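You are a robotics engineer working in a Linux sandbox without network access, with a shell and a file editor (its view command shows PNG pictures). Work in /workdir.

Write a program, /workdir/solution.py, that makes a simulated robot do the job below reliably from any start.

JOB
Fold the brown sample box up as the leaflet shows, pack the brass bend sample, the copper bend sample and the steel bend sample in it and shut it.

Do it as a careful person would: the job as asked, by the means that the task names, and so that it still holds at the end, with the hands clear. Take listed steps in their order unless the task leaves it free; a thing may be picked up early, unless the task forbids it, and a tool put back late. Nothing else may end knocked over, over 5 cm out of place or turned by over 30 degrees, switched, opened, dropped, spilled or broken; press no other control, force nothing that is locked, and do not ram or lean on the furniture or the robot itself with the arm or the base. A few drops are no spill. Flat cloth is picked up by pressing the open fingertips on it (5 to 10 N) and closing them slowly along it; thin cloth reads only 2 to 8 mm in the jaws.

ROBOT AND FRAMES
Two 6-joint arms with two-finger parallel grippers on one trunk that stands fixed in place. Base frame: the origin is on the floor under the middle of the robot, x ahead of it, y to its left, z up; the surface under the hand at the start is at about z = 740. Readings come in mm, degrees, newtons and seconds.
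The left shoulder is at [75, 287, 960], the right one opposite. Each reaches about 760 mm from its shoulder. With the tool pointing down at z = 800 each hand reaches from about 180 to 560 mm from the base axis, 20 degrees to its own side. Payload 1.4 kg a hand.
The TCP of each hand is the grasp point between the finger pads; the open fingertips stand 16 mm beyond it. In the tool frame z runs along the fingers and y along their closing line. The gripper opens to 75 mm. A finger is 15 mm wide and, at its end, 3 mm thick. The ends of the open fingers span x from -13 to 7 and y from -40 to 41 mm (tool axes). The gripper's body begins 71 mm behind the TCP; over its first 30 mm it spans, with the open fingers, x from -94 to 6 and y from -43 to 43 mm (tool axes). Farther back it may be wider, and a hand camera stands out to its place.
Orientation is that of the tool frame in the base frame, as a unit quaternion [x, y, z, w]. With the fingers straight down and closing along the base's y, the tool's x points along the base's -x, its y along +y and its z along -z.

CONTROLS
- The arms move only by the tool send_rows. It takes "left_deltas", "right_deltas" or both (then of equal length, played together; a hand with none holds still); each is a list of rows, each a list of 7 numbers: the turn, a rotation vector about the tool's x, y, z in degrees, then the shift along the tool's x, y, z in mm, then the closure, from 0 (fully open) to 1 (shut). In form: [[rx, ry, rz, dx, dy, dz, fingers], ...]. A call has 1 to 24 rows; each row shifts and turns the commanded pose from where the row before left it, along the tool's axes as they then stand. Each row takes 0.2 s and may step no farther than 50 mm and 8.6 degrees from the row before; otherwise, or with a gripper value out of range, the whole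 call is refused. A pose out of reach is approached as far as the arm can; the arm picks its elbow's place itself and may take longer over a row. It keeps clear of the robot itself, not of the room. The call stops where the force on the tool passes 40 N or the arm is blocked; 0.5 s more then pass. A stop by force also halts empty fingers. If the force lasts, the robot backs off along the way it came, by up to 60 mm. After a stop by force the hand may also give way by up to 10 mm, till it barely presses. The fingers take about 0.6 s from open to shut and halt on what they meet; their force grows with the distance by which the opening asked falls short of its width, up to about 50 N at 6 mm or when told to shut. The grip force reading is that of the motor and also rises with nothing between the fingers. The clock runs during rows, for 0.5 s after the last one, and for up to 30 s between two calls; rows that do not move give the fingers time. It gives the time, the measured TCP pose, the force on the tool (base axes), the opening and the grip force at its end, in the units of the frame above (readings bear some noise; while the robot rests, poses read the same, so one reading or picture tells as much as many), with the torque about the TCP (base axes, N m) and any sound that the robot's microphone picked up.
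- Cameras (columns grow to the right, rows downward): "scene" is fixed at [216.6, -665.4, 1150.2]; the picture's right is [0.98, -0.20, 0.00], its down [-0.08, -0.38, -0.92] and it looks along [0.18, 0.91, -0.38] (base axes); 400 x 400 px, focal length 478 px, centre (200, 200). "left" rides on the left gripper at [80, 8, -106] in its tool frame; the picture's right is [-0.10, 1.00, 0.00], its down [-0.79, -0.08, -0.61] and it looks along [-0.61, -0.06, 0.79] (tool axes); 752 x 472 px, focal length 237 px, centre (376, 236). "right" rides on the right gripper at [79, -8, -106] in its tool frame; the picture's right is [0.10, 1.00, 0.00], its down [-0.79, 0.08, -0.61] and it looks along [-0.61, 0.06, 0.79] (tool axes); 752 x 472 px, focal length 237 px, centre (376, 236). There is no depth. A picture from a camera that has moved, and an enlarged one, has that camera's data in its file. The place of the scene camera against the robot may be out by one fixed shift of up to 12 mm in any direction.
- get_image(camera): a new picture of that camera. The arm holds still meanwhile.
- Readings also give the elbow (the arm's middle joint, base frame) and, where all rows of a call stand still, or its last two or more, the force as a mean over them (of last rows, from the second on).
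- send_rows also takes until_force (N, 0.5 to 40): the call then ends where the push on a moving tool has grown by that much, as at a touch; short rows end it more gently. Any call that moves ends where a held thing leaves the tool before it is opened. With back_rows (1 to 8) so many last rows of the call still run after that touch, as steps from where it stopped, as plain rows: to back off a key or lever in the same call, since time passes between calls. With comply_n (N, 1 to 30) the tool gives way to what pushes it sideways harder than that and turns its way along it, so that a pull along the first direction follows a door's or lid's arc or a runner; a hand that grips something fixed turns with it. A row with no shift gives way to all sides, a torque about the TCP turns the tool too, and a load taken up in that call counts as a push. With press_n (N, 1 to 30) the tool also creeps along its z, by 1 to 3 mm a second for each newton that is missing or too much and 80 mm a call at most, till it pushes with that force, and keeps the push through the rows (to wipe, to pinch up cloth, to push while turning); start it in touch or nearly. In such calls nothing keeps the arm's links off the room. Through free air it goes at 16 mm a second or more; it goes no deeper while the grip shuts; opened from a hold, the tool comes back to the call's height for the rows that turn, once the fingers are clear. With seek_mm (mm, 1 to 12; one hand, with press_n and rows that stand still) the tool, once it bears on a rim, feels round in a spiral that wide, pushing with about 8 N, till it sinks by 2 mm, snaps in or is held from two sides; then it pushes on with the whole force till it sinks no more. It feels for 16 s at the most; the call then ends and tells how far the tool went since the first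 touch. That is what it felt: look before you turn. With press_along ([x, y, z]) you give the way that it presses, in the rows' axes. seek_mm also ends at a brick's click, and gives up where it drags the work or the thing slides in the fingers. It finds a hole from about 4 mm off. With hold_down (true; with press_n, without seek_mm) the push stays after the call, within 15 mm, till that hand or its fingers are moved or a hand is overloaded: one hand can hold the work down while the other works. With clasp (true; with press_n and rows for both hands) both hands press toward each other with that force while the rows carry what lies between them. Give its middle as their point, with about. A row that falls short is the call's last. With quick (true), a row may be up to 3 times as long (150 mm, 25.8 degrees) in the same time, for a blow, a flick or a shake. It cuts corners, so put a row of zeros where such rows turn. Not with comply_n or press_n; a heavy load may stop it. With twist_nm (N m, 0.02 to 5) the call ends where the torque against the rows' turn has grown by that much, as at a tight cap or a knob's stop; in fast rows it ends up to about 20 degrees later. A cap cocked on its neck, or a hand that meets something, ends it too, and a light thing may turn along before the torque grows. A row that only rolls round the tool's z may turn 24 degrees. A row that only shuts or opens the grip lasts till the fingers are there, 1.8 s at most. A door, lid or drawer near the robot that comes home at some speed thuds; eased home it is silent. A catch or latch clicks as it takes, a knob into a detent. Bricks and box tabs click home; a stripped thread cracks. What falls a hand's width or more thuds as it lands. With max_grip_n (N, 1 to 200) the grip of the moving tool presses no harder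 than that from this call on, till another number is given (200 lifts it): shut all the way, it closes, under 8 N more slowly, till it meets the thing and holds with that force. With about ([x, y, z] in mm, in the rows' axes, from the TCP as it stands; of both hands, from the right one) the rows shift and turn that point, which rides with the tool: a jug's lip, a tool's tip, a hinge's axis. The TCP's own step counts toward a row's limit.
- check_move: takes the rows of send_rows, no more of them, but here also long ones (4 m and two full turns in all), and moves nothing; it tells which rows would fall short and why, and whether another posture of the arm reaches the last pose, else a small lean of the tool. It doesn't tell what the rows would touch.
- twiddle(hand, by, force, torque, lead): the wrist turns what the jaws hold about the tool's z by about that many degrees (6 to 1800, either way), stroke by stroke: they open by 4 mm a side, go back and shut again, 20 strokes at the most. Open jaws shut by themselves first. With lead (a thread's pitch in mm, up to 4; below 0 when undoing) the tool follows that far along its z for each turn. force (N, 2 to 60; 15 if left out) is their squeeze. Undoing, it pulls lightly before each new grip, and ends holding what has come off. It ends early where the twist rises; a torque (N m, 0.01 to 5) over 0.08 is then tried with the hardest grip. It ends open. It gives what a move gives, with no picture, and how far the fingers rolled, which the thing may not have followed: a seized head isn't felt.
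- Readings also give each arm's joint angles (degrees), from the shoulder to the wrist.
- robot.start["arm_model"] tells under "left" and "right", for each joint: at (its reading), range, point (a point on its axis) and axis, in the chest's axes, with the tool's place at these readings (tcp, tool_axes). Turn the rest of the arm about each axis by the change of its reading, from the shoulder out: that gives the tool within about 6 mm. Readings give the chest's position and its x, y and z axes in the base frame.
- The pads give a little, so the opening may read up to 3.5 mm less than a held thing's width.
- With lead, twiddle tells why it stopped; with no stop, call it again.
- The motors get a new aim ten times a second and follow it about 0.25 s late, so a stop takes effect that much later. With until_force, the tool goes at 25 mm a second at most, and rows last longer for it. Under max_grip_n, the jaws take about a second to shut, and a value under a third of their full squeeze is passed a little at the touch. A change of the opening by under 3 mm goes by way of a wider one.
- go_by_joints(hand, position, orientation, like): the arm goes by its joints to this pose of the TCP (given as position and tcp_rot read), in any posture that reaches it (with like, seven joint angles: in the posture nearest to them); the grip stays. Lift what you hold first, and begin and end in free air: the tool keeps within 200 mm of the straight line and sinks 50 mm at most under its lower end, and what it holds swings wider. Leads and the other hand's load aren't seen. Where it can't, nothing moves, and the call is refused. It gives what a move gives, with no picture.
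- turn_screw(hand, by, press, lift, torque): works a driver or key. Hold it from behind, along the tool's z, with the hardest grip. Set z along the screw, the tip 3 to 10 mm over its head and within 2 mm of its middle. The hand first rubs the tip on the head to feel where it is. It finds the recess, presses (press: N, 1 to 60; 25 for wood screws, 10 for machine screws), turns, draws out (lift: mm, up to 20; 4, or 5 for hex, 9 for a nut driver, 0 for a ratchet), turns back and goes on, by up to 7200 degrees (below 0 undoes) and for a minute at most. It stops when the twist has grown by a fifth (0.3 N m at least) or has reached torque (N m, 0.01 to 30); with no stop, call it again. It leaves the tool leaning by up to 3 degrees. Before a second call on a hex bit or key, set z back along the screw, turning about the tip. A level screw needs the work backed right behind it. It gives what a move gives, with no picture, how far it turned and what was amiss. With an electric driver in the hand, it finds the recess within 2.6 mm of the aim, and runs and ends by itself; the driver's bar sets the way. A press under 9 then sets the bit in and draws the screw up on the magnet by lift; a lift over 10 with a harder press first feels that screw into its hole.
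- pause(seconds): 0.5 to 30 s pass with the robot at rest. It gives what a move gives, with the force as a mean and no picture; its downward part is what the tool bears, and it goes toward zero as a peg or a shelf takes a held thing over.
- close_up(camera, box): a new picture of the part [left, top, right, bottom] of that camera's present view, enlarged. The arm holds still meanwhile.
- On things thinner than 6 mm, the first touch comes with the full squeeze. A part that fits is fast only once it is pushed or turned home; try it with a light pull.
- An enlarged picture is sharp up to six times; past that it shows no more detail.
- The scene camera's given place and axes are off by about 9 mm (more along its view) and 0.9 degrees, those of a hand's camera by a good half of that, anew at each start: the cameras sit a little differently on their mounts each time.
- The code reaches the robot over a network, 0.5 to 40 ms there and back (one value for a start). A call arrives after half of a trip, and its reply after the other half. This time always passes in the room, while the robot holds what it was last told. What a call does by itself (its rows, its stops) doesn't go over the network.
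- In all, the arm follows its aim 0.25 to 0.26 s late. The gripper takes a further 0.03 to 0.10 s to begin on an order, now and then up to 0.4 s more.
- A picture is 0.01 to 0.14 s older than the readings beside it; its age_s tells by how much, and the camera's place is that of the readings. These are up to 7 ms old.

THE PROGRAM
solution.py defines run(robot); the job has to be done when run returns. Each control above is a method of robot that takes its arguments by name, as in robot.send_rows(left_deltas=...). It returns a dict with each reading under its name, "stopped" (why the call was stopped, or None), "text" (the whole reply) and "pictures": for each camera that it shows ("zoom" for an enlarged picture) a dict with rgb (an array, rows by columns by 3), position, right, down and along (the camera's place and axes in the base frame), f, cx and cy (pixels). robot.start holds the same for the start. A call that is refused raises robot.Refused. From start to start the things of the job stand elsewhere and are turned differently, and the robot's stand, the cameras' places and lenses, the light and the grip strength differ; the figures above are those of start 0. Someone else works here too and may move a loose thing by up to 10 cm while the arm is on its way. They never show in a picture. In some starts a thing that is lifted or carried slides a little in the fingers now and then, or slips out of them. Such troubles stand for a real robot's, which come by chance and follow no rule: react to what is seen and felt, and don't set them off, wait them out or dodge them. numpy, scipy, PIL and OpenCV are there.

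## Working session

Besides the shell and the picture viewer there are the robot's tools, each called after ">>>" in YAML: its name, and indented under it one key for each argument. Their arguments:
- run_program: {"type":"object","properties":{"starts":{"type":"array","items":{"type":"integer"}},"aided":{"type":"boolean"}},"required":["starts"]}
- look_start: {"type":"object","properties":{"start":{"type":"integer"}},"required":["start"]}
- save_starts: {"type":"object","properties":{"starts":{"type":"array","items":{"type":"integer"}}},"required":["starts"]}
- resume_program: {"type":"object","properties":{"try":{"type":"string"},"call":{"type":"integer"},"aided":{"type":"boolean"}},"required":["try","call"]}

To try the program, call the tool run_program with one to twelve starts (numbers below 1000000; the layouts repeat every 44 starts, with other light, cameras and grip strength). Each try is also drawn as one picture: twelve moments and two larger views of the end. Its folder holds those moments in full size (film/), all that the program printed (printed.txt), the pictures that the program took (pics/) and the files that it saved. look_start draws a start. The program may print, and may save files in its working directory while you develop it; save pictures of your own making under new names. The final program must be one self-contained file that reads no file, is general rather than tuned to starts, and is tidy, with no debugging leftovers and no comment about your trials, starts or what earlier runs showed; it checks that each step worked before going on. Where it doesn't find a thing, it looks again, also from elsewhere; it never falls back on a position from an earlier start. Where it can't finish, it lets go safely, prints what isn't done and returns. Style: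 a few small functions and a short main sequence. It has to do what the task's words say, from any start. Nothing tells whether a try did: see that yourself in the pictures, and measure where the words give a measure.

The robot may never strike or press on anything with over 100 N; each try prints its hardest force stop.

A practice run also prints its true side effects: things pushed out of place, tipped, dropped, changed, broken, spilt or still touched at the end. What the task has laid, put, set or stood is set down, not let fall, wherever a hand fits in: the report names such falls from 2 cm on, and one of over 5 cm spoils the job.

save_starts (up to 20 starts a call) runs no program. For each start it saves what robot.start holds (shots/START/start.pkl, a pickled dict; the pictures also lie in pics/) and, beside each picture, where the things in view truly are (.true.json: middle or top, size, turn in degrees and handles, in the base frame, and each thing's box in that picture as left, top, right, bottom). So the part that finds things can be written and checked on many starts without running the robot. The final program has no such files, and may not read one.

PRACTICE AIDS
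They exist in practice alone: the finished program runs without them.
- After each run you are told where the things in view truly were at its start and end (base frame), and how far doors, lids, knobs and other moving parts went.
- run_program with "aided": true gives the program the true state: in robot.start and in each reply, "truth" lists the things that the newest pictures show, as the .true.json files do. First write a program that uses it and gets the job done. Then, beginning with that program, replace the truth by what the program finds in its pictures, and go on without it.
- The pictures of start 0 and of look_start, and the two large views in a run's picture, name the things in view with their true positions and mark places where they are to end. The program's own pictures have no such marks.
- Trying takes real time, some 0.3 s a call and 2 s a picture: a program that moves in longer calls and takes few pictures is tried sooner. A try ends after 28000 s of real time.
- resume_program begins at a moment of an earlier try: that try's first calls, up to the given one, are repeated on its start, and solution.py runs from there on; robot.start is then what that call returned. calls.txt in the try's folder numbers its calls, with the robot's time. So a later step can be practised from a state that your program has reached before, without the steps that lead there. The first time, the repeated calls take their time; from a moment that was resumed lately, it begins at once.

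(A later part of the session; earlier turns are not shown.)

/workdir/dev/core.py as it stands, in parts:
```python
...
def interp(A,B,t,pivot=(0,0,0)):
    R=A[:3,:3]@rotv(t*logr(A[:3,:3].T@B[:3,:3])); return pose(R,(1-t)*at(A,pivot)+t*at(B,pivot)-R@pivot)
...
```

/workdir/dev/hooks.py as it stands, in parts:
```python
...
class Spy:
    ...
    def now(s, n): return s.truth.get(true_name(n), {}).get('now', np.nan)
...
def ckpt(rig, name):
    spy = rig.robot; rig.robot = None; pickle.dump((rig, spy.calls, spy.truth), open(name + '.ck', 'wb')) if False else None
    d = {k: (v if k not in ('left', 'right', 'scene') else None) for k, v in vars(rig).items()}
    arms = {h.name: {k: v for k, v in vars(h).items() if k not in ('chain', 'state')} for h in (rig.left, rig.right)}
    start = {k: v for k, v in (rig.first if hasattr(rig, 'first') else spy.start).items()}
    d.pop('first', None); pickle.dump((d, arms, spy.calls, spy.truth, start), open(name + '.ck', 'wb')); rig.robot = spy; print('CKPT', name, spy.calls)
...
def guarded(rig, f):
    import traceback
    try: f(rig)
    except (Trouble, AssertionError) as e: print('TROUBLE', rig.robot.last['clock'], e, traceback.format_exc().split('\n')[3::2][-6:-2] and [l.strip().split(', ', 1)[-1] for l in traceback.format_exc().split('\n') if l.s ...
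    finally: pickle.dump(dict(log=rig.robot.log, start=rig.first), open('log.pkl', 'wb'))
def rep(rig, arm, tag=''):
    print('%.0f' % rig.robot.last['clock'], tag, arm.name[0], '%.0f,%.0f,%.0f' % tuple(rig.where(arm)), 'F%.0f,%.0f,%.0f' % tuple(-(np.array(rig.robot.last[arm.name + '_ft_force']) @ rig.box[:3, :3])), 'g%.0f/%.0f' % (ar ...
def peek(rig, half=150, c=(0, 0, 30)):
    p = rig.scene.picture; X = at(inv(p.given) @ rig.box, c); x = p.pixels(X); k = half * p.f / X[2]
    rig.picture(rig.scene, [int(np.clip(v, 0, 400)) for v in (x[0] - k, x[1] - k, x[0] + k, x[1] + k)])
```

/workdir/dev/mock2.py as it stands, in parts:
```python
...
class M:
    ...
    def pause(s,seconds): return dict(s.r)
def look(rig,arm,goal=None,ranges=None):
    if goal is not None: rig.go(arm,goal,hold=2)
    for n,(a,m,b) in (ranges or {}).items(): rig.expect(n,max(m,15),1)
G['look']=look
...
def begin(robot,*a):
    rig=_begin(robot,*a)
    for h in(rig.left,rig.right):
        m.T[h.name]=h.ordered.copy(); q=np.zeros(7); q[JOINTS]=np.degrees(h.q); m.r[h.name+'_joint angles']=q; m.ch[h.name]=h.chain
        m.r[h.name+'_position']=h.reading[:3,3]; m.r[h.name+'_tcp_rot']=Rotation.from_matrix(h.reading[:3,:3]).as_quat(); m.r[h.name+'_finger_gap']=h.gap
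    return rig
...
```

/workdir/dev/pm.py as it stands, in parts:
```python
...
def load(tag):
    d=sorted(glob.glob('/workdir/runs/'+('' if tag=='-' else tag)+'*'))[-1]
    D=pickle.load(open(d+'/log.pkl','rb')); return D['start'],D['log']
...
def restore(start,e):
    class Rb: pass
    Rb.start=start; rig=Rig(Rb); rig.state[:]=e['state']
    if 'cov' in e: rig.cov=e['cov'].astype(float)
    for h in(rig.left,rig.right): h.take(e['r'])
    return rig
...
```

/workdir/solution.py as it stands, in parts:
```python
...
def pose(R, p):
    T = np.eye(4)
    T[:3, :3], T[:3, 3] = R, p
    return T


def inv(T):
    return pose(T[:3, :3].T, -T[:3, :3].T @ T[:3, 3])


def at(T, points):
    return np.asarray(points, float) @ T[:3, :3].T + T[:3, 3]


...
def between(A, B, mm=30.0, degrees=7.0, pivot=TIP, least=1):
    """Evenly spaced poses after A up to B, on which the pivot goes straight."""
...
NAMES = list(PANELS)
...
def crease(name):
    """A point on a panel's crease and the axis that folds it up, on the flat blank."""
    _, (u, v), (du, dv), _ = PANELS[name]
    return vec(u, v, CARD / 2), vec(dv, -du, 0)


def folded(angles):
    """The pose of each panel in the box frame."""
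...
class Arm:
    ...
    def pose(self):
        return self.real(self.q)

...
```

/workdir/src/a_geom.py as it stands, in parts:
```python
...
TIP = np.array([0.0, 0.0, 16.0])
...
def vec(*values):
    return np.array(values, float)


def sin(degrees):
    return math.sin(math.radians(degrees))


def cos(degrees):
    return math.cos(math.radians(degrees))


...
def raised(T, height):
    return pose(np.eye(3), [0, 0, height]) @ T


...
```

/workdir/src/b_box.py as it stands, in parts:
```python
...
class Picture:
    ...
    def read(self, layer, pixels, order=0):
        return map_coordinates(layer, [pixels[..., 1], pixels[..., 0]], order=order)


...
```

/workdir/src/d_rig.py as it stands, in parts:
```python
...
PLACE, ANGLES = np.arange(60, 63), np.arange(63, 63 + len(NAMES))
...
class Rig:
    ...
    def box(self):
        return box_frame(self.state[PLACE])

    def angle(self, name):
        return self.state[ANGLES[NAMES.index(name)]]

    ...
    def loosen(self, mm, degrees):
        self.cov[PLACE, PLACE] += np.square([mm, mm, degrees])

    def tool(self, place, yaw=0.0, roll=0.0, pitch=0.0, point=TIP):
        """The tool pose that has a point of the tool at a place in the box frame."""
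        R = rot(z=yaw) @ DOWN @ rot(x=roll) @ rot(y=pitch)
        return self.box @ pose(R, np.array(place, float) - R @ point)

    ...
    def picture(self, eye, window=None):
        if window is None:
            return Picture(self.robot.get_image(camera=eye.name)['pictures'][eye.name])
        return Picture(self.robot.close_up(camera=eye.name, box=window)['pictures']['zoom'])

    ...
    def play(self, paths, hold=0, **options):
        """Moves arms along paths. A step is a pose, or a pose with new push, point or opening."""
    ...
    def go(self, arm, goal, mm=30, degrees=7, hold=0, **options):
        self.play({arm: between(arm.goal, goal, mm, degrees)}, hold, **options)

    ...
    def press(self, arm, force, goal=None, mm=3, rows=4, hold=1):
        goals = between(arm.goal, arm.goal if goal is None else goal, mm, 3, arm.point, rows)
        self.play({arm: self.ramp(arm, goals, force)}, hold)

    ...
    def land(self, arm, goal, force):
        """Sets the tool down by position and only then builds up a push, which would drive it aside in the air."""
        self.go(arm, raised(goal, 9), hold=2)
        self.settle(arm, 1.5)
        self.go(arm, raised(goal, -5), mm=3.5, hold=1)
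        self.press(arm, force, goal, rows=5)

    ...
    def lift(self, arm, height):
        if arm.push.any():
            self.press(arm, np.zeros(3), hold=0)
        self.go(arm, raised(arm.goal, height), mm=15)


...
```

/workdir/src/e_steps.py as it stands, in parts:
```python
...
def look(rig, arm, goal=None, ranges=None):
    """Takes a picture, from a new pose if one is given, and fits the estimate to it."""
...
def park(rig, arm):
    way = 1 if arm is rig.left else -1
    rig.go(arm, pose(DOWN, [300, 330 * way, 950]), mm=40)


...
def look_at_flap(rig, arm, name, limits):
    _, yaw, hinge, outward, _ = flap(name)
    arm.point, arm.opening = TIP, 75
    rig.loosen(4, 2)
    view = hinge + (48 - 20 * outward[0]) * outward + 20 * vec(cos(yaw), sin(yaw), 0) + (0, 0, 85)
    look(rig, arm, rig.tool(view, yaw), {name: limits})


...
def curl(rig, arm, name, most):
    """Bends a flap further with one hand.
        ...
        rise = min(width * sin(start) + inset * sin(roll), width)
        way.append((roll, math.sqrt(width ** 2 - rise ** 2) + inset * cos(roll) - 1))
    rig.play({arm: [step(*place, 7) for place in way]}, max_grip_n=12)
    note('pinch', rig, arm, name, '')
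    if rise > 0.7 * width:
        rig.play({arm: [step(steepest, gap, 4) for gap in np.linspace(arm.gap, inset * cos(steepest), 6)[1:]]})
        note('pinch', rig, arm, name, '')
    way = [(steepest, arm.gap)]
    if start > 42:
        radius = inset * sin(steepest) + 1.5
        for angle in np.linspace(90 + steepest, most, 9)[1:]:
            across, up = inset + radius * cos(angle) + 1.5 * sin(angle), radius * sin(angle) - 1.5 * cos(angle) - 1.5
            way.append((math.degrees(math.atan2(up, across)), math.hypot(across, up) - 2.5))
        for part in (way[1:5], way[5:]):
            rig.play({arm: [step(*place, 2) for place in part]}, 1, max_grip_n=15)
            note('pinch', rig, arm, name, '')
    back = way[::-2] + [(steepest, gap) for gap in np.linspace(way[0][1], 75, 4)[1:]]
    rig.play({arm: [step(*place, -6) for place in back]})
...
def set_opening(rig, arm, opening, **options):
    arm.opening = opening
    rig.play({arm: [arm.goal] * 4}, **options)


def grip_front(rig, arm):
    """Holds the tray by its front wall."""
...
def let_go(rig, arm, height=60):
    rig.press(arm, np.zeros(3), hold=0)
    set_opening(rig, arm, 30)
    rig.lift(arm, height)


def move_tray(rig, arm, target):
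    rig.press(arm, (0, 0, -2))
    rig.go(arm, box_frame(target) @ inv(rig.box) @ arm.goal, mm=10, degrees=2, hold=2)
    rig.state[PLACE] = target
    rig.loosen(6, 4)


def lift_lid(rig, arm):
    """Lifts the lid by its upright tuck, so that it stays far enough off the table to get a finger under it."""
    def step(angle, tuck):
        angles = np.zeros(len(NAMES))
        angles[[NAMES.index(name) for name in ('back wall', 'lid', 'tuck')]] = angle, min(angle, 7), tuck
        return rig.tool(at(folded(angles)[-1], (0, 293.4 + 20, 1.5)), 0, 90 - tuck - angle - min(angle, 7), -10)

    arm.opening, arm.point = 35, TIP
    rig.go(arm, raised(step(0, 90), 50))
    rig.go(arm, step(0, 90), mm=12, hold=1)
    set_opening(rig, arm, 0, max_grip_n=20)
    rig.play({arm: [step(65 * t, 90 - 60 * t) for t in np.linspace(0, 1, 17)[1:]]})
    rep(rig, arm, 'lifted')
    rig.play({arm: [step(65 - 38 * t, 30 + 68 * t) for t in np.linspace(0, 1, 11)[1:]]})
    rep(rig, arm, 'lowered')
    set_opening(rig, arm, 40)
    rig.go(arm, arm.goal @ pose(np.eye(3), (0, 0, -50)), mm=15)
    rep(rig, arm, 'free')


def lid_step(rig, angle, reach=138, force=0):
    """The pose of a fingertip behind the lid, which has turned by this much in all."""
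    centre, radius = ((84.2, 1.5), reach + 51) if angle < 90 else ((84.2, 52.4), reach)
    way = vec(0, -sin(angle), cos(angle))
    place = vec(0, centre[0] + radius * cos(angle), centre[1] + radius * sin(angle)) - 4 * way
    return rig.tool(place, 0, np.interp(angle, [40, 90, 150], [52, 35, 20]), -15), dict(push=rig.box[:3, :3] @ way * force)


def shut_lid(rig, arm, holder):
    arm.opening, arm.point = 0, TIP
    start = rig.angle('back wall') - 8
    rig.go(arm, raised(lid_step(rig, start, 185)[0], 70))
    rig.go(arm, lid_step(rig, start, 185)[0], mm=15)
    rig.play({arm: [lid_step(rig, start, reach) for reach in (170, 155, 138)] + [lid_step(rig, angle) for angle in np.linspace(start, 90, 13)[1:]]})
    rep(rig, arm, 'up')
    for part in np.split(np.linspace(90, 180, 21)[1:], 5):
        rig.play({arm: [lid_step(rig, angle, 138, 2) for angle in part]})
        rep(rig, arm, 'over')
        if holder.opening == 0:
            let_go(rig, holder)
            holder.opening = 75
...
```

View /tmp/leaf.png

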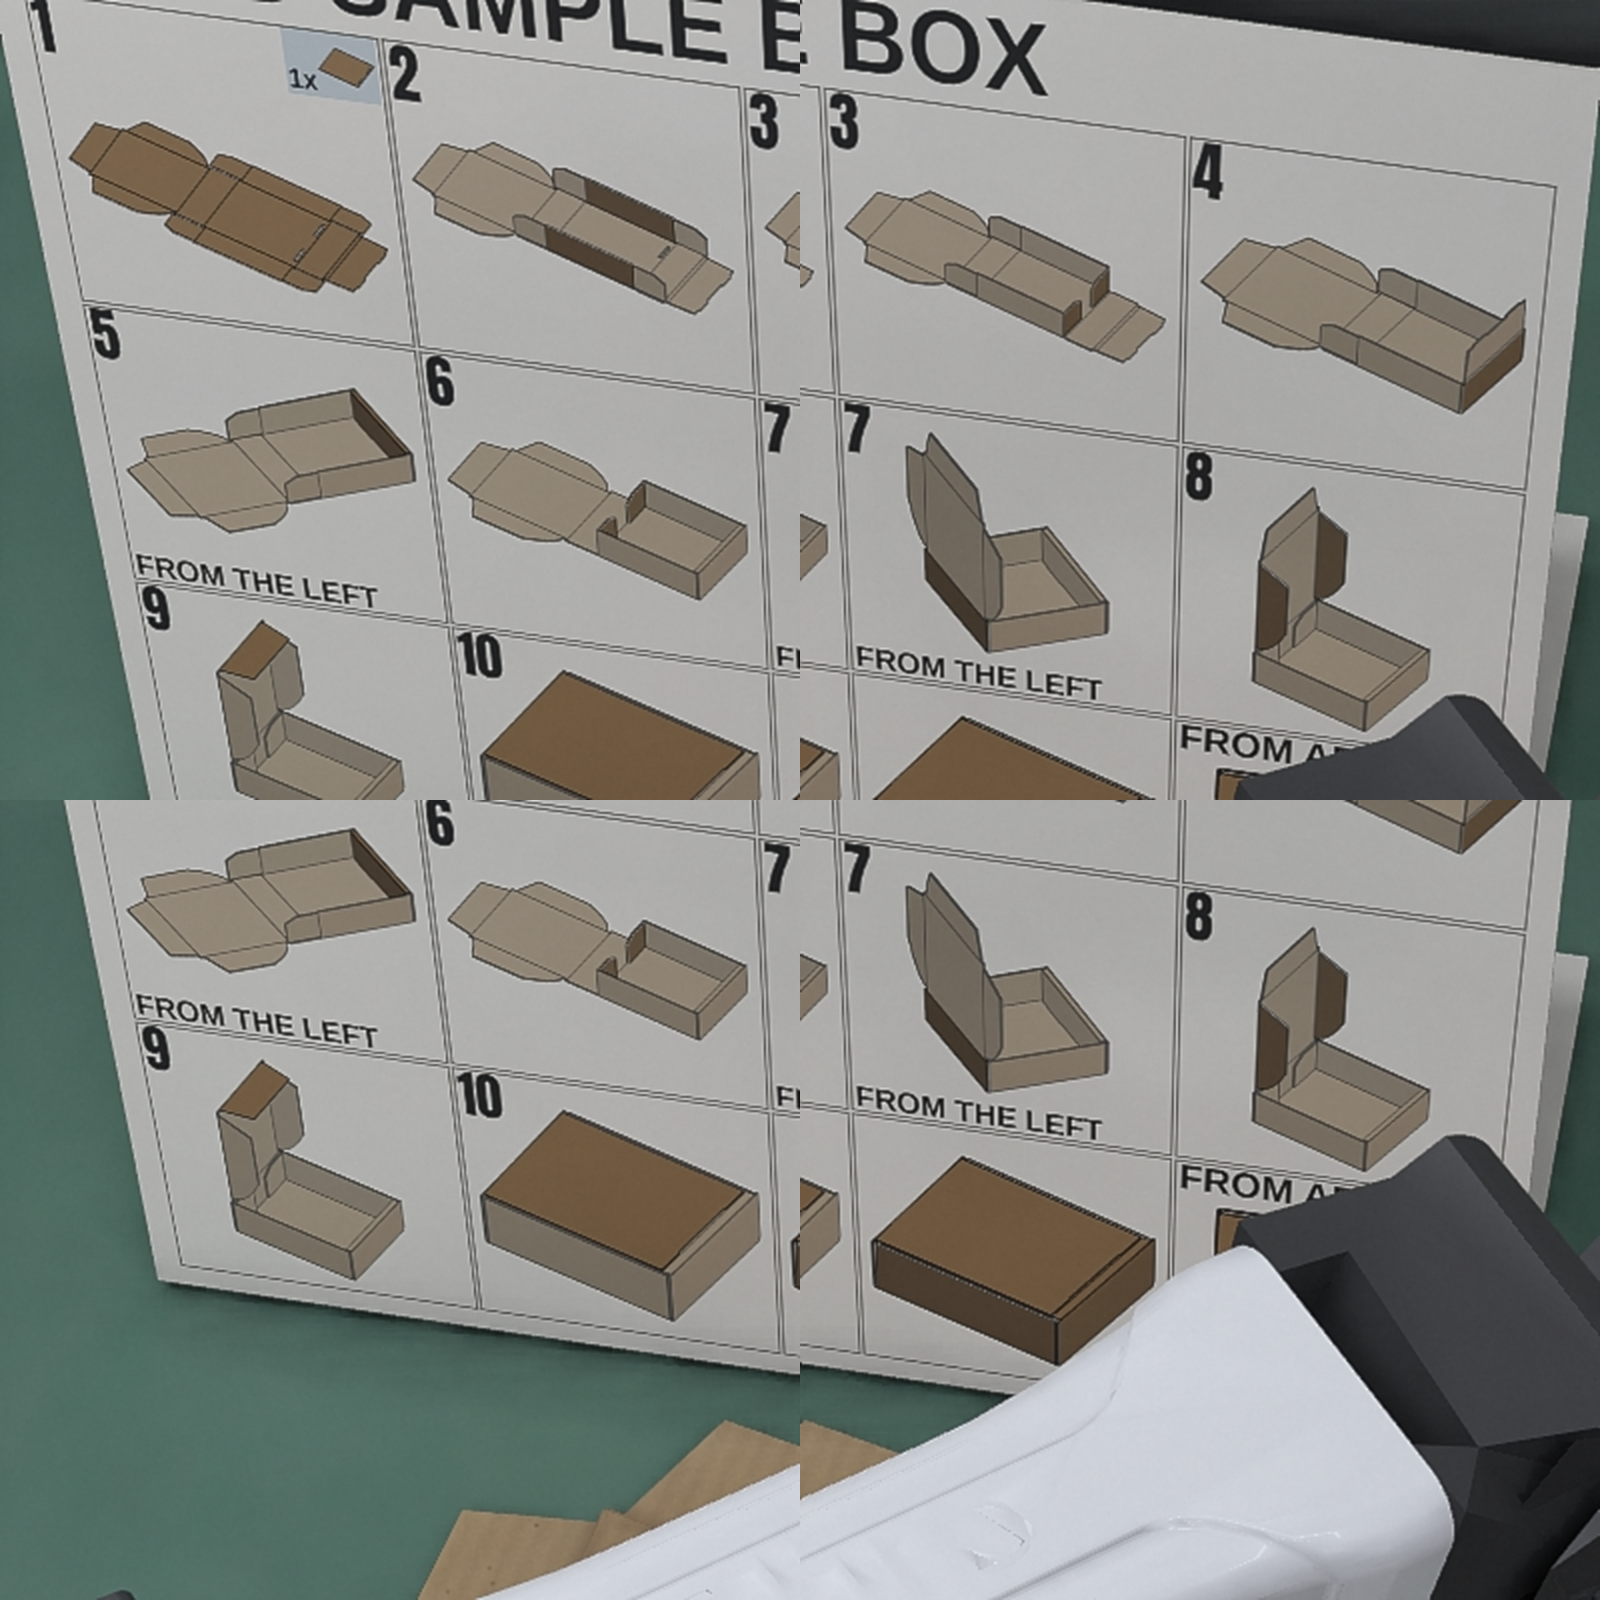

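```bash
cd /workdir && python3 - <<'E'
s=open('src/e_steps.py').read()
i=s.index('def lid_step(')
s=s[:i]+'''def lid_step(rig, angle, reach=80, share=1.0):
    """The pose of a fingertip behind the lid, which has turned by this much in all."""
    centre, radius = ((84.2, 1.5), reach + 51) if angle < 90 else ((84.2, 52.4), reach)
    way = vec(0, -sin(angle), cos(angle))
    place = vec(0, centre[0] + radius * cos(angle), centre[1] + radius * sin(angle)) - 3 * way
    return rig.tool(place, 0, np.interp(angle, [40, 90, 150], [52, 35, 20]), -15), dict(push=rig.box[:3, :3] @ way * share * 230 / radius)


def tuck_step(rig, angle, radius, force):
    """The pose of a fingertip before the tuck of a lid that has turned by this much."""
    way = vec(0, cos(angle + 11), sin(angle + 11))
    return rig.tool((0, 84.2, 52.4) + radius * way, 0, -48, -10), dict(push=-rig.box[:3, :3] @ way * force)


def shut_lid(rig, arm, helper):
    helper.opening, helper.point = 0, TIP
    goal = rig.tool((0, -79, 55), 0, -45, -10)
    rig.go(helper, raised(goal, 30))
    rig.land(helper, goal, (0, 3, -13))
    rep(rig, helper, 'holds')
    arm.opening, arm.point = 0, TIP
    start = rig.angle('back wall') - 8
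    rig.go(arm, raised(lid_step(rig, start, 185)[0], 70))
    rig.go(arm, lid_step(rig, start, 185)[0], mm=15)
    rig.play({arm: [lid_step(rig, start, reach, 0) for reach in (170, 155, 138)]
              + [lid_step(rig, angle, np.interp(angle, [50, 90], [138, 80]), min(1, angle / 60)) for angle in np.linspace(start, 90, 13)[1:]]})
    rep(rig, arm, 'up'); rep(rig, helper); peek(rig)
    for part in np.split(np.linspace(90, 150, 13)[1:], 3):
        rig.play({arm: [lid_step(rig, angle) for angle in part]}, 1)
        rep(rig, arm, 'over'); peek(rig)
    ckpt(rig, 'over')
    rig.lift(helper, 8)
    rig.go(helper, rig.tool((0, -115, 65), 0, -48, -10))
    rig.go(helper, tuck_step(rig, 150, 185, 0)[0], hold=1)
    rep(rig, helper, 'before'); rig.picture(helper)
    rig.play({helper: [tuck_step(rig, 150, 185 - 27 * t, 2.5 * t) for t in np.linspace(0, 1, 7)[1:]]}, 1)
    rep(rig, helper, 'tuck'); peek(rig)
    for part in np.split(np.linspace(150, 168, 9)[1:], 2):
        rig.play({arm: [lid_step(rig, angle, 80, 1.3) for angle in part], helper: [tuck_step(rig, min(angle, 166), 157, 2.5) for angle in part]}, 1)
        rep(rig, arm, 'down'); rep(rig, helper); peek(rig)
    rig.play({arm: [lid_step(rig, angle, 80, 2) for angle in np.linspace(168, 180, 5)[1:]], helper: [tuck_step(rig, 164, radius, 0) for radius in (157, 160, 170, 185)]}, 1)
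    rep(rig, arm, 'down')
    rig.press(arm, (0, 0, -15))
    rep(rig, arm, 'pressed'); peek(rig); rig.picture(helper); ckpt(rig, 'pressed')
    rig.lift(arm, 60)
    rep(rig, arm, 'free')
'''
open('src/e_steps.py','w').write(s)
E
cat > dev/x9.py <<'E'
def job(rig):
    L, R = rig.left, rig.right
    peek(rig); rep(rig, L); print(rig.robot.now('back wall'))
    let_go(rig, R, 45); R.opening = 75; rig.loosen(3, 2); look(rig, R, rig.tool((-20, -110, 100), 0, -10, -10)); print(rig.state[PLACE], rig.robot.truth['brown sample box']['centre'])
    shut_lid(rig, L, R); park(rig, L); park(rig, R); peek(rig); rig.robot.pause(seconds=5); rep(rig, L)
def run(robot): guarded(begin(robot, '063_start13/lifted'), job)
E
sh dev/mk2 x9 13
```

```text
0.0
[386.6  17.8   0.9] [394.0, 20.0, 741.0]
CKPT over 1147
CKPT pressed 1165
time 41.49999999999999
```

>>> resume_program:
  try: "063_start13"
  call: 1119
  aided: true

```text
start 13: the program ran to its end; ended at 961 s after 72 calls; force stops 0; side effects: none; picture: runs/064_start13/film.png
truly, at the start (base frame, mm): brown sample box middle [410.0, 108.0, 742.0], turned -9.0 degrees; brass bend sample middle [328.0, -221.0, 749.0], turned 119.0 degrees; brown sample box inside top [411.0, 110.0, 743.0], turned -9.0 degrees; copper bend sample middle [410.0, -242.0, 749.0], turned 131.0 degrees; steel bend sample middle [470.0, -155.0, 749.0], turned -16.0 degrees; brown sample box left front ear middle [289.0, 16.0, 742.0], turned to 0.0 degrees (shut 90.0, open 0.0); brown sample box left side middle [307.0, 125.0, 742.0], turned to -0.0 degrees (shut 90.0, open 0.0); brown sample box front wall middle [393.0, 0.0, 742.0], turned to 0.0 degrees (shut 90.0, open 0.0); brown sample box wall top middle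 [388.0, -29.0, 742.0], turned to 0.0 degrees (shut 90.0, open 0.0); brown sample box inner wall middle [383.0, -57.0, 742.0], turned to 0.0 degrees (shut 90.0, open 0.0); brown sample box left back ear middle [325.0, 233.0, 742.0], turned to -0.0 degrees (shut 90.0, open 0.0); brown sample box back wall middle [428.0, 216.0, 742.0], turned to -0.1 degrees (shut 90.0, open 0.0); brown sample box right front ear middle [496.0, -17.0, 742.0], turned to 0.0 degrees (shut 90.0, open 0.0); brown sample box right side middle [514.0, 91.0, 742.0], turned to -0.0 degrees (shut 90.0, open 0.0); brown sample box left lid wing middle [353.0, 338.0, 741.0], turned to 0.0 degrees (shut 90.0, open 0.0); brown sample box right back ear middle [531.0, 199.0, 742.0], turned to -0.0 degrees (shut 90.0, open 0.0)
truly, at the end (base frame, mm): brown sample box middle [394.0, 18.0, 741.0], turned 1.0 degrees; brass bend sample middle [328.0, -221.0, 749.0], turned 119.0 degrees; brown sample box inside top [394.0, 19.0, 743.0], turned 1.0 degrees; copper bend sample middle [410.0, -242.0, 749.0], turned 131.0 degrees; steel bend sample middle [470.0, -155.0, 749.0], turned -15.0 degrees; brown sample box lid middle [392.0, 111.0, 858.0], turned to 54.6 degrees (shut 90.0, open 0.0); brown sample box left lid wing middle [318.0, 89.0, 855.0], turned to 90.7 degrees (shut 90.0, open 0.0); brown sample box lid flap middle [393.0, 68.0, 929.0], turned to 84.1 degrees (shut 90.0, open 0.0); brown sample box back wall middle [392.0, 118.0, 762.0], turned to 51.8 degrees (shut 90.0, open 0.0); brown sample box left back ear middle [342.0, 98.0, 767.0], turned to 89.1 degrees (shut 90.0, open 0.0); brown sample box right lid wing middle [466.0, 93.0, 855.0], turned to 93.2 degrees (shut 90.0,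 open 0.0); brown sample box wall top middle [396.0, -63.0, 793.0], turned to 80.9 degrees (shut 90.0, open 0.0); brown sample box right back ear middle [443.0, 100.0, 767.0], turned to 88.5 degrees (shut 90.0, open 0.0); brown sample box front wall middle [396.0, -67.0, 767.0], turned to 89.5 degrees (shut 90.0, open 0.0); brown sample box inner wall middle [396.0, -59.0, 768.0], turned to 98.2 degrees (shut 90.0, open 0.0); brown sample box left side middle [315.0, 16.0, 767.0], turned to 89.6 degrees (shut 90.0, open 0.0)
truly, parts that move: brown sample box left front ear turns from 90 (shut) to 0 (open) degrees: 0 at the start, 0 to 89.6 on the way, 89.6 at the end; brown sample box left side turns from 90 (shut) to 0 (open) degrees: -0 at the start, -0 to 89.6 on the way, 89.6 at the end; brown sample box front wall turns from 90 (shut) to 0 (open) degrees: 0 at the start, 0 to 90.3 on the way, 89.5 at the end; brown sample box wall top turns from 90 (shut) to 0 (open) degrees: 0 at the start, 0 to 80.9 on the way, 80.9 at the end; brown sample box inner wall turns from 90 (shut) to 0 (open) degrees: 0 at the start, 0 to 99.6 on the way, 98.2 at the end; brown sample box left back ear turns from 90 (shut) to 0 (open) degrees: -0 at the start, -0 to 93.8 on the way, 89.1 at the end; brown sample box back wall turns from 90 (shut) to 0 (open) degrees: -0.1 at the start, -0.2 to 90.6 on the way, 51.8 at the end; brown sample box right front ear turns from 90 (shut) to 0 (open) degrees: 0 at the start, 0 to 89.9 on the way, 89.6 at the end
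908  l -63,230,198 F-2,1,-0 g75/0 NS=89 FS=89 NFE=90 FFE=90 NBE=90 FBE=90 FW=90 WT=81 IW=100 BW=16 NWg=91 FWg=93 T=84
15.9
[387.2  17.8   0.8] [394.0, 20.0, 741.0]
922 holds r 1,-76,53 F-2,-1,-7 g0/31 
930 up l -12,80,133 F3,-1,1 g0/10 BW=87 L=9
930  r 1,-76,53 F-3,-0,-8 g0/30 
932 over l -6,55,128 F3,-2,-1 g0/10 BW=90 L=22
933 over l -6,32,113 F2,-3,-0 g0/10 L=42
935 over l -6,15,91 F3,-2,-1 g0/10 L=62
CKPT over 1157
939 before r 3,-91,117 F-0,1,2 g0/31 
941 tuck r -1,-65,104 F3,3,-1 g0/31 L=64 T=100
943 down l -6,14,78 F1,-2,-4 g0/10 BW=87 L=76 T=107
943  r -0,-68,79 F-0,1,-2 g0/31 
945 down l -8,15,62 F0,-1,-2 g0/10 L=88 T=93
945  r -1,-70,61 F-0,1,-1 g0/32 
946 down l -7,13,50 F1,-2,-9 g0/10 NBE=94 BW=91 L=92 T=88
948 pressed l -9,13,48 F-1,-1,-21 g0/10 
CKPT pressed 1181
951 free l 1,5,113 F-1,-0,1 g0/10 NBE=89 BW=83 L=63 T=84
961  l -84,313,192 F-0,1,2 g0/10 FBE=88 BW=52 L=55
```

```bash
cd /workdir
python3 dev/pm.py 064 "2:12" 4
```

```text
(no output)
```

View /tmp/m.png

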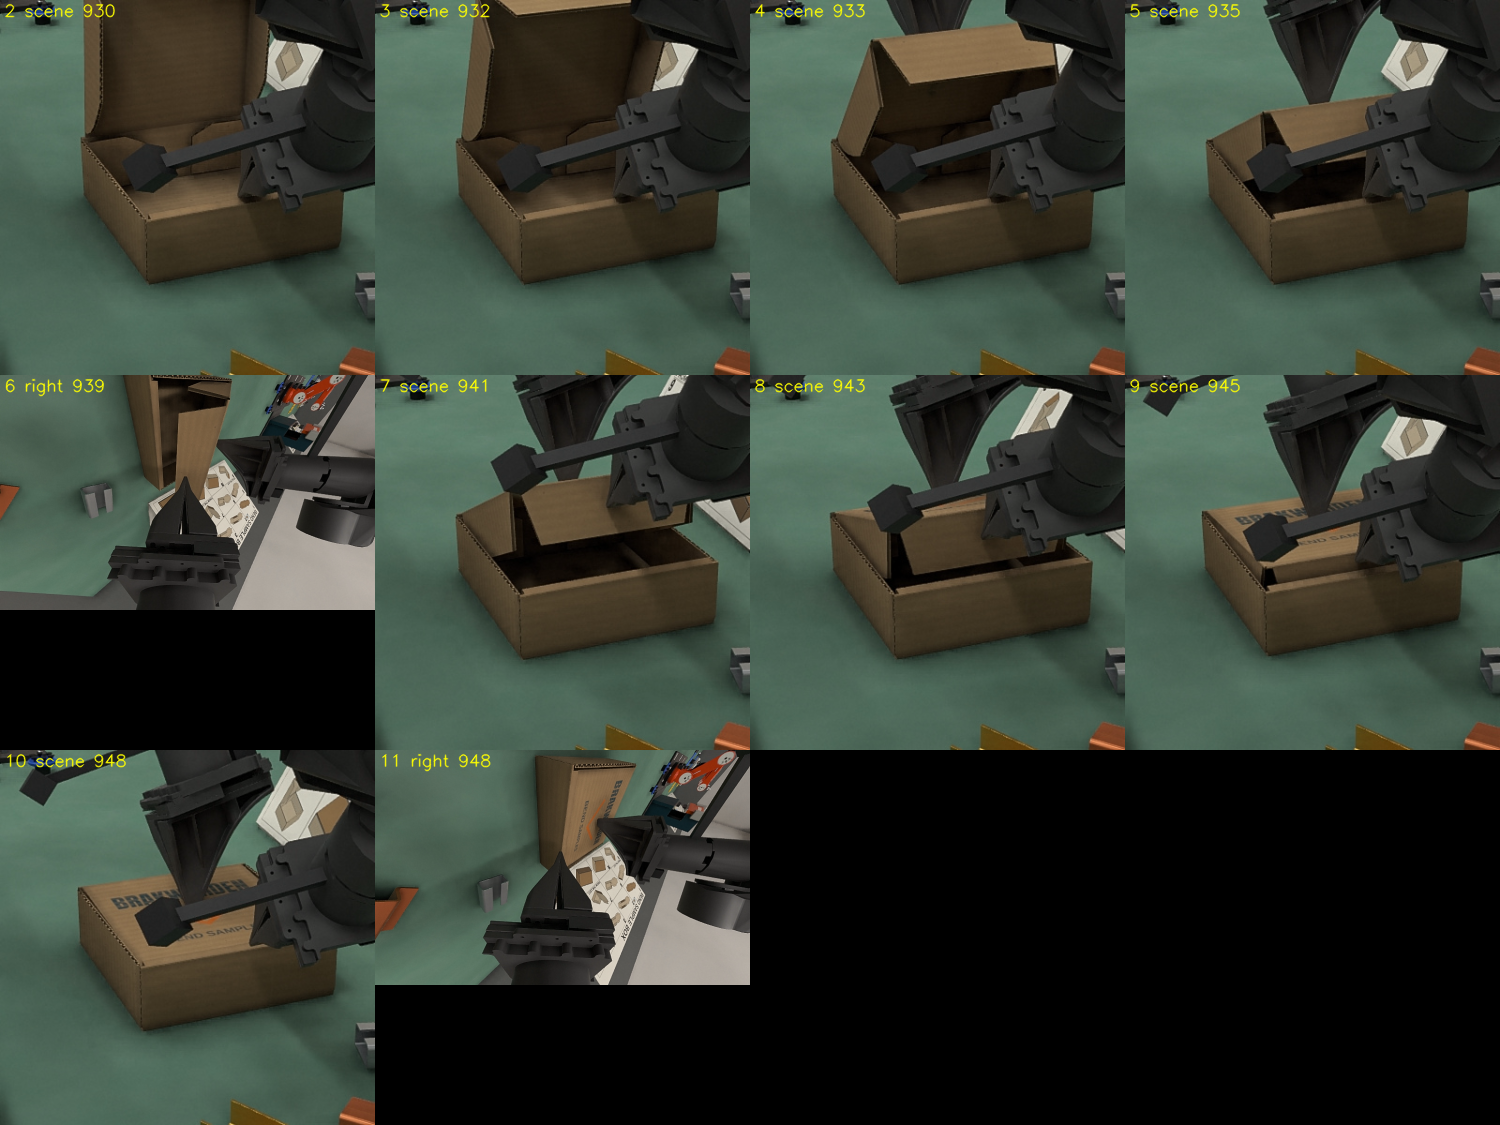

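```bash
cd /workdir && python3 - <<'E'
import sys
exec(open('/workdir/dev/pm.py').read().split("if __name__")[0])
start,L=load('063')
last=None
for i,e in enumerate(L):
    if e['kind']=='send_rows' and 788<=e['r']['clock']<=856:
        rig=restore(start,e); h=rig.left; a=e['arms']['left']; B=inv(rig.box); T=B@h.pose; G=B@a['goal']; f=lambda v:','.join('%.0f'%x for x in v)
        tips=[f(at(T,(0,s*(h.gap/2+1.2),16))) for s in(1,-1)]
        print('%.1f'%e['r']['clock'],*tips,'roll %.0f/%.0f'%(np.degrees(np.arcsin(T[2,1])),np.degrees(np.arcsin(G[2,1]))),'err',f(at(T,a['point'])-at(G,a['point'])),'F',f(-np.array(e['r']['left_ft_force'])@rig.box[:3,:3]),'g%.0f/%.0f'%(h.gap,h.grip),round(e['true']['far wing']),e['tbox']['centre'][:2],e['tbox']['yaw'])
E
cat runs/061_start13/printed.txt; sed -n '/^def job/,$p' runs/061_start13/solution.py
```

```text
789.2 116,227,1 53,227,1 roll -0/-1 err 3,-1,-2 F 1,1,-18 g61/7 26 [360.0, -11.0] 7.0
791.0 95,227,21 47,227,-1 roll 25/26 err -3,-1,-5 F -2,0,-17 g50/2 67 [360.0, -11.0] 7.0
792.6 87,226,18 53,225,-0 roll 28/26 err 10,-3,-1 F -5,-0,-15 g36/11 55 [353.0, -15.0] 9.0
794.0 122,226,35 53,225,0 roll 27/26 err 6,-3,-3 F 0,0,-14 g74/0 31 [351.0, -16.0] 9.0
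795.3 125,225,40 57,225,4 roll 28/26 err 9,-3,1 F -1,1,-0 g75/0 31 [351.0, -16.0] 9.0
796.9 119,229,101 50,229,66 roll 27/26 err 3,1,-3 F 0,-0,2 g75/0 31 [351.0, -16.0] 9.0
798.7 138,210,82 60,210,82 roll -0/0 err -4,2,-3 F 5,-2,-0 g75/0 31 [351.0, -16.0] 9.0
800.0 119,230,75 42,230,77 roll -2/-1 err -4,2,-1 F -2,2,0 g75/0 31 [351.0, -16.0] 9.0
801.6 121,229,8 44,229,9 roll -1/-1 err -1,1,-3 F -1,0,-1 g75/0 31 [351.0, -16.0] 9.0
802.6 122,229,9 44,229,11 roll -1/-1 err -1,1,-1 F 0,0,1 g75/0 31 [351.0, -16.0] 9.0
803.5 121,228,10 44,229,12 roll -1/-1 err -2,1,-0 F 2,-1,1 g75/0 31 [351.0, -16.0] 9.0
805.1 124,227,1 46,227,3 roll -1/-1 err 1,-1,5 F 1,0,-6 g75/0 31 [351.0, -16.0] 9.0
806.9 124,227,-0 46,227,1 roll -1/-1 err 1,-1,-2 F -2,2,-18 g75/0 31 [351.0, -16.0] 9.0
807.9 124,227,0 47,227,1 roll -1/-1 err 1,-1,-2 F -1,1,-18 g75/0 31 [351.0, -16.0] 9.0
809.0 111,226,-0 47,226,1 roll -1/-1 err -1,-2,-2 F -0,1,-19 g62/5 36 [352.0, -16.0] 9.0
810.8 82,227,18 41,227,-0 roll 23/26 err -7,-1,-5 F -1,1,-19 g42/0 89 [352.0, -16.0] 9.0
812.4 67,228,10 43,228,-1 roll 24/26 err -4,-0,-5 F -2,-0,-18 g24/0 112 [352.0, -16.0] 9.0
813.8 114,229,35 46,228,1 roll 26/26 err 0,-0,-3 F -1,-0,-13 g74/0 56 [352.0, -16.0] 9.0
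815.1 118,228,39 49,228,4 roll 27/26 err 4,-0,1 F 1,1,-1 g75/0 56 [352.0, -16.0] 9.0
816.7 117,227,102 48,227,68 roll 27/26 err 3,-2,-1 F -0,0,2 g75/0 56 [352.0, -16.0] 9.0
818.5 138,209,83 60,209,84 roll -0/0 err -4,1,-2 F 4,-2,-0 g75/0 56 [352.0, -16.0] 9.0
819.9 108,229,77 30,228,79 roll -2/-1 err -2,0,1 F -3,3,0 g75/0 56 [352.0, -16.0] 9.0
821.4 109,228,10 32,228,12 roll -1/-1 err -1,-0,-0 F 0,0,-1 g75/0 56 [352.0, -16.0] 9.0
823.0 110,228,2 33,228,3 roll -1/-1 err 0,-0,5 F 0,0,-5 g75/0 56 [352.0, -16.0] 9.0
824.8 110,227,-0 33,227,1 roll -1/-1 err 0,-1,-2 F -2,1,-16 g75/0 56 [352.0, -16.0] 9.0
825.8 110,227,0 33,227,1 roll -1/-1 err 0,-1,-2 F -2,1,-17 g75/0 56 [352.0, -16.0] 9.0
826.9 96,227,-0 33,226,1 roll -1/-1 err -2,-2,-2 F -1,0,-20 g61/2 61 [352.0, -16.0] 9.0
828.8 62,227,15 28,228,0 roll 24/26 err -6,-0,-4 F -1,0,-20 g35/2 123 [353.0, -16.0] 9.0
831.3 66,227,17 31,227,0 roll 25/26 err -3,-1,-4 F -1,1,-15 g36/0 115 [353.0, -16.0] 9.0
833.4 62,228,10 38,228,0 roll 22/21 err 4,0,-4 F 1,0,-18 g24/2 136 [352.0, -16.0] 9.0
834.9 72,227,1 49,226,1 roll 2/-2 err 16,-2,-2 F 2,-0,-20 g20/8 93 [351.0, -17.0] 10.0
837.3 103,227,34 34,226,1 roll 26/26 err 1,-2,-3 F -0,0,-12 g74/0 71 [340.0, -20.0] 10.0
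838.7 106,226,39 38,225,4 roll 27/26 err 5,-3,1 F 0,0,-1 g74/0 71 [340.0, -20.0] 10.0
840.3 104,227,99 35,227,65 roll 26/26 err 2,-1,-4 F 0,-0,1 g74/0 71 [340.0, -20.0] 10.0
842.0 137,210,83 61,210,83 roll -0/-0 err -4,2,-2 F 3,-2,1 g74/0 71 [340.0, -20.0] 10.0
843.5 95,230,76 18,230,78 roll -2/-1 err -5,2,0 F -2,2,-0 g74/0 71 [340.0, -20.0] 10.0
845.0 99,227,9 22,227,11 roll -1/-1 err -1,-1,-1 F -1,-0,-1 g74/0 71 [340.0, -20.0] 10.0
846.0 98,229,10 22,229,11 roll -1/-1 err -1,1,-1 F -2,2,1 g74/0 71 [340.0, -20.0] 10.0
847.0 98,229,9 21,229,11 roll -1/-1 err -1,1,-1 F -2,1,2 g74/0 71 [340.0, -20.0] 10.0
848.5 99,229,1 22,229,2 roll -1/-1 err -1,1,4 F 0,0,-6 g74/0 71 [340.0, -20.0] 10.0
850.3 99,229,-0 22,229,1 roll -1/-1 err -1,1,-2 F 1,1,-15 g74/0 71 [340.0, -20.0] 10.0
851.3 99,228,-0 22,229,1 roll -1/-1 err -1,1,-2 F -1,1,-16 g74/0 71 [340.0, -20.0] 10.0
852.5 85,228,-0 22,228,1 roll -2/-1 err -3,-0,-2 F -1,0,-19 g60/0 76 [341.0, -20.0] 10.0
854.2 57,228,17 18,228,1 roll 23/26 err -8,0,-4 F -1,1,-18 g40/0 133 [341.0, -20.0] 10.0
855.8 61,229,20 20,229,1 roll 25/26 err -5,1,-3 F 1,-0,-15 g44/0 122 [341.0, -20.0] 10.0
552 near wing 18 g66/14N:20 g55/6N:63 g42/8N:60 -> 30 (seen 30) [393   5  -2]
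570 near wing 30 g61/3N:39 g49/0N:81 g25/0N:112 -> 55 (seen 55) [393   5  -2]
589 near wing 55 g62/0N:58 g34/0N:121 g35/0N:119 g22/0N:152 g21/16N:172 -> 92 (seen 92) [394   4  -2]
616 far wing 16 g62/13N:17 g55/0N:56 g39/14N:39 -> 19 (seen 21) [385   1   0]
637 far wing 19 g60/2N:19 g54/0N:49 g39/10N:38 -> 18 (seen 20) [377  -1   2]
657 far wing 18 g62/11N:18 g54/4N:54 g39/13N:41 -> 20 (seen 22) [369  -4   3]
678 far wing 20 g62/11N:20 g53/2N:56 g39/8N:42 -> 22 (seen 24) [360  -7   5]
697 far wing 22 g61/8N:22 g52/0N:62 g38/14N:50 -> 24 (seen 27) [352 -10   7]
719 tuck 14 g64/16N:14 g55/7N:58 g44/7N:55 -> 27 (seen 26) [349 -16   7]
739 tuck 27 g63/9N:28 g48/0N:80 g26/0N:111 -> 55 (seen 55) [349 -15   7]
759 tuck 55 g60/1N:60 g34/0N:124 g34/0N:124 g23/0N:152 g21/14N:172 -> 94 (seen 95) [350 -13   7]
CKPT flaps 955
def job(rig):
    L, R = rig.left, rig.right
    park(rig, R)
    for n in ('near wing', 'far wing', 'tuck'):
        look_at_flap(rig, L, n, (0, 15, 40))
        for k in range(5):
            curl(rig, L, n, 182)
            if rig.robot.now(n) > 85: break
    ckpt(rig, 'flaps'); park(rig, L); peek(rig, 220, (0, 100, 30))
def run(robot): guarded(begin(robot, '059_start13/pulled'), job)
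```

```bash
cd /workdir && python3 - <<'E'
s=open('src/e_steps.py').read()
s=s.replace("    if start > 42:\n","    if start > 42 and most > 120:\n")
i=s.index('def lift_lid(')
s=s[:i]+'''def lift_lid(rig, arm):
    """Lifts the lid by its tuck, so that it stays far enough off the table to get a finger under it."""
    tuck = rig.angle('tuck')

    def step(angle):
        angles, lid = np.zeros(len(NAMES)), min(angle, 9)
        angles[[NAMES.index(name) for name in ('back wall', 'lid', 'tuck')]] = angle, lid, tuck - angle / 4
        return rig.tool(at(folded(angles)[-1], (0, 293.4 + 20, 1.5)), 0, 90 - tuck - 0.75 * angle - lid, -10)

    arm.opening, arm.point = 35, TIP
    back = pose(np.eye(3), (0, 0, -45))
    rig.go(arm, raised(step(0) @ back, 30))
    rig.play({arm: [step(0) @ back] + between(step(0) @ back, step(0), mm=12)}, 1)
    set_opening(rig, arm, 0, max_grip_n=20)
    rig.play({arm: [step(angle) for angle in np.linspace(0, 60, 16)[1:]]}, 1)
    rep(rig, arm, 'lifted')
    rig.play({arm: [step(angle) for angle in np.linspace(60, 20, 9)[1:]]})
    rep(rig, arm, 'lowered')
    set_opening(rig, arm, 40)
    rig.go(arm, arm.goal @ back, mm=15)
    rep(rig, arm, 'free')


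LID_CREASE = vec(0, 84.2, 52.4)


def turned(angle):
    """The way a panel points that has swung up from the lid's side by an angle."""
    return vec(0, cos(angle), sin(angle))


def lid_step(rig, angle, reach=80, gap=0, push=None):
    """A fingertip behind the lid, which has turned by an angle in all; opened, the other one stands by the crease."""
    centre, radius = (vec(0, 84.2, 1.5), reach + 51) if angle < 90 else (LID_CREASE, reach)
    point = vec(0, -gap / 2 - 1.2, 16)
    goal = rig.tool(centre + radius * turned(angle) - 2 * turned(angle + 90), 0, np.interp(angle, [40, 90, 145, 190], [52, 35, 35, -10]), -15, point)
    if push is None:
        return goal, dict(point=point, opening=gap, push=rig.box[:3, :3] @ turned(angle + 90) * min(1, angle / 60) * 230 / radius)
    force, lever = push
    return goal, dict(point=point + (0, reach - lever, 0), opening=gap, push=rig.box[:3, :3] @ force)


def tuck_step(rig, angle, tuck, force=0, off=0):
    """A fingertip on the outside of the tuck."""
    place = LID_CREASE + 158.3 * turned(angle) + 29 * turned(angle + tuck) - (3 + off) * turned(angle + tuck + 90)
    return rig.tool(place, 0, -48, -10), dict(push=rig.box[:3, :3] @ turned(angle + tuck + 90) * force)


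def shut_lid(rig, arm, helper):
    helper.opening, helper.point = 0, TIP
    goal = rig.tool((0, -80, 55), 0, -45, -10)
    rig.go(helper, raised(goal, 30))
    rig.land(helper, goal, (0, 3, -13))
    arm.opening, arm.point = 0, TIP
    start, tuck = rig.angle('back wall') - 8, rig.angle('tuck')
    rig.go(arm, raised(lid_step(rig, start, 215)[0], 70))
    rig.go(arm, lid_step(rig, start, 215)[0], mm=15)
    rig.play({arm: [lid_step(rig, start, reach) for reach in (195, 175, 155, 138)]
              + [lid_step(rig, angle, np.interp(angle, [50, 90], [138, 80])) for angle in np.linspace(start, 90, 13)[1:]]})
    rep(rig, arm, 'up')
    rig.play({arm: [lid_step(rig, angle, 80, np.interp(angle, [100, 140], [0, 64])) for angle in np.linspace(90, 150, 15)[1:]]}, 1)
    rep(rig, arm, 'over'); peek(rig)
    rig.play({arm: [lid_step(rig, 150, 80, 64, (t * vec(0, -3.5, -13), 19 / t)) for t in np.linspace(0.25, 1, 5)]}, 1)
    rep(rig, arm, 'palm'); peek(rig)
    ckpt(rig, 'over')
    rig.lift(helper, 8)
    rig.go(helper, rig.tool((0, -125, 75), 0, -48, -10))
    rig.go(helper, rig.tool((0, -120, 140), 0, -48, -10))
    rig.go(helper, tuck_step(rig, 150, tuck, 0, 10)[0], hold=1)
    rep(rig, helper, 'before'); peek(rig)
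    way = [(150 + 6 * t, tuck + (106 - tuck) * t, 1.5 + 6 * t) for t in np.linspace(0, 1, 12)] + [(angle, 106, 7.5) for angle in np.linspace(156, 168, 7)[1:]]
    for part in np.split(np.array(way), 3):
        rig.play({arm: [lid_step(rig, angle, 80, 64, ((0, -3.5, -13), 19)) for angle, _, _ in part], helper: [tuck_step(rig, *row) for row in part]}, 1)
        rep(rig, arm, 'down'); rep(rig, helper); peek(rig)
    ckpt(rig, 'entered')
    rig.play({arm: [lid_step(rig, 168 + 14 * t, 80, 64, ((0, 3.5 * t - 3.5, -14), 19 + 30 * t)) for t in np.linspace(0, 1, 9)[1:]],
              helper: [tuck_step(rig, 166, 100, max(0, 7.5 - 20 * t), 25 * t) for t in np.linspace(0, 1, 9)[1:]]}, 1)
    rep(rig, arm, 'pressed'); peek(rig); rig.picture(helper)
    rig.lift(arm, 60)
    rep(rig, arm, 'free')
'''
open('src/e_steps.py','w').write(s)
E
cat > dev/x9.py <<'E'
def job(rig):
    L, R = rig.left, rig.right
    for n in ('near wing', 'far wing', 'tuck'):
        look_at_flap(rig, L, n, (0, 15, 40))
        for k in range(6):
            curl(rig, L, n, 182 if 'wing' in n else 110)
            if rig.angle(n) > (85 if 'wing' in n else 45): break
    look(rig, L, rig.tool((-30, 250, 110), 0, 0, 0)); print(rig.state[PLACE]); ckpt(rig, 'flaps')
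    lift_lid(rig, L); L.opening = 75; look(rig, L, rig.tool((-60, 230, 200), 0, 0, 10), {'back wall': (10, 20, 45)}); print(rig.angle('back wall'), rig.angle('tuck')); rep(rig, L)
    let_go(rig, R, 45); R.opening = 75; rig.loosen(3, 2); look(rig, R, rig.tool((-20, -110, 100), 0, -10, -10)); print(rig.state[PLACE], rig.robot.truth['brown sample box']['centre']); ckpt(rig, 'lifted')
    shut_lid(rig, L, R); park(rig, L); park(rig, R); peek(rig); rig.robot.pause(seconds=5); rep(rig, L)
def run(robot): guarded(begin(robot, '059_start13/pulled'), job)
E
sed -n '/^def job/,$p' runs/059_start13/solution.py; sed -i 's/rig.expect(n,max(m,15),1)/rig.expect(n,max(m,15) if n=="back wall" else min(m*1.6+5,55 if n=="tuck" else 92),1)/' dev/mock2.py; sh dev/mk2 x9 13
```

```text
def job(rig):
    L, R = rig.left, rig.right
    lock_front(rig, R); let_go(rig, R); park(rig, R); regrip(rig, L, 52); rig.lift(L, 75); L.opening = 75
    for n in ('near side', 'far side', 'near front ear', 'far front ear', 'front wall', 'wall top', 'inner wall'): rig.expect(n, 89.5, 1)
    rig.loosen(8, 4); look(rig, L, rig.tool((0, 60, 110), -90, 0, 10)); print(rig.state[PLACE]); park(rig, L)
    grip_front(rig, R); rock(rig, R, 13); set_opening(rig, R, 35); rock(rig, R, -13); set_opening(rig, R, 0); rep(rig, R, 'held')
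    rig.loosen(4, 2); look(rig, L, rig.tool((0, 220, 110), -90, 0, -15)); print(rig.state[PLACE]); ckpt(rig, 'rolled')
    for n in ('near back ear', 'far back ear'):
        fold_ear(rig, L, n, 185); rep(rig, L, 'off'); rig.expect(n, 88, 4)
    L.opening = 75; rig.go(L, rig.tool((0, 220, 110), -90, 0, -15))
    move_tray(rig, R, vec(385, 0, 0)); let_go(rig, R); look(rig, L, rig.tool((-30, 180, 110), -90)); print(rig.state[PLACE]); ckpt(rig, 'pulled')
    park(rig, L); hold(rig, R, (0, 165))
    for n in ('near wing', 'far wing', 'tuck'):
        sweep(rig, L, R, n); rig.expect(n, 90, 4); rep(rig, L, 'off')
    park(rig, L); release(rig, R); ckpt(rig, 'flaps'); peek(rig, 220, (0, 100, 30))
def run(robot): guarded(begin(robot, '056_start13/both'), job)
[389.5   5.9  -0.8]
CKPT flaps 771
20.0 55.0
[389.5   5.9  -0.8] [398.0, 6.0, 742.0]
CKPT lifted 795
CKPT over 813
CKPT entered 829
time 158.60000000000002
```

```bash
cd /workdir && python3 - <<'E'
s=open('dev/x9.py').read()
s=s.replace("    for n in ('near wing'","    park(rig, R)\n    for n in ('near wing'")
s=s.replace("    look(rig, L, rig.tool((-30, 250, 110), 0, 0, 0)); print","    rig.loosen(4, 2); R.opening = 75; look(rig, R, rig.tool((-20, -110, 100), 0, -10, -10)); grip_front(rig, R); move_tray(rig, R, vec(390, 20, 0)); rig.press(R, (0, 0, -6))\n    look(rig, L, rig.tool((-30, 250, 110), 0, 0, 0)); print")
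open('dev/x9.py','w').write(s)
E
sh dev/mk2 x9 13
```

```text
[390.  20.   0.]
CKPT flaps 789
20.0 55.0
[390.  20.   0.] [398.0, 6.0, 742.0]
CKPT lifted 813
CKPT over 831
CKPT entered 847
time 173.10000000000005
```

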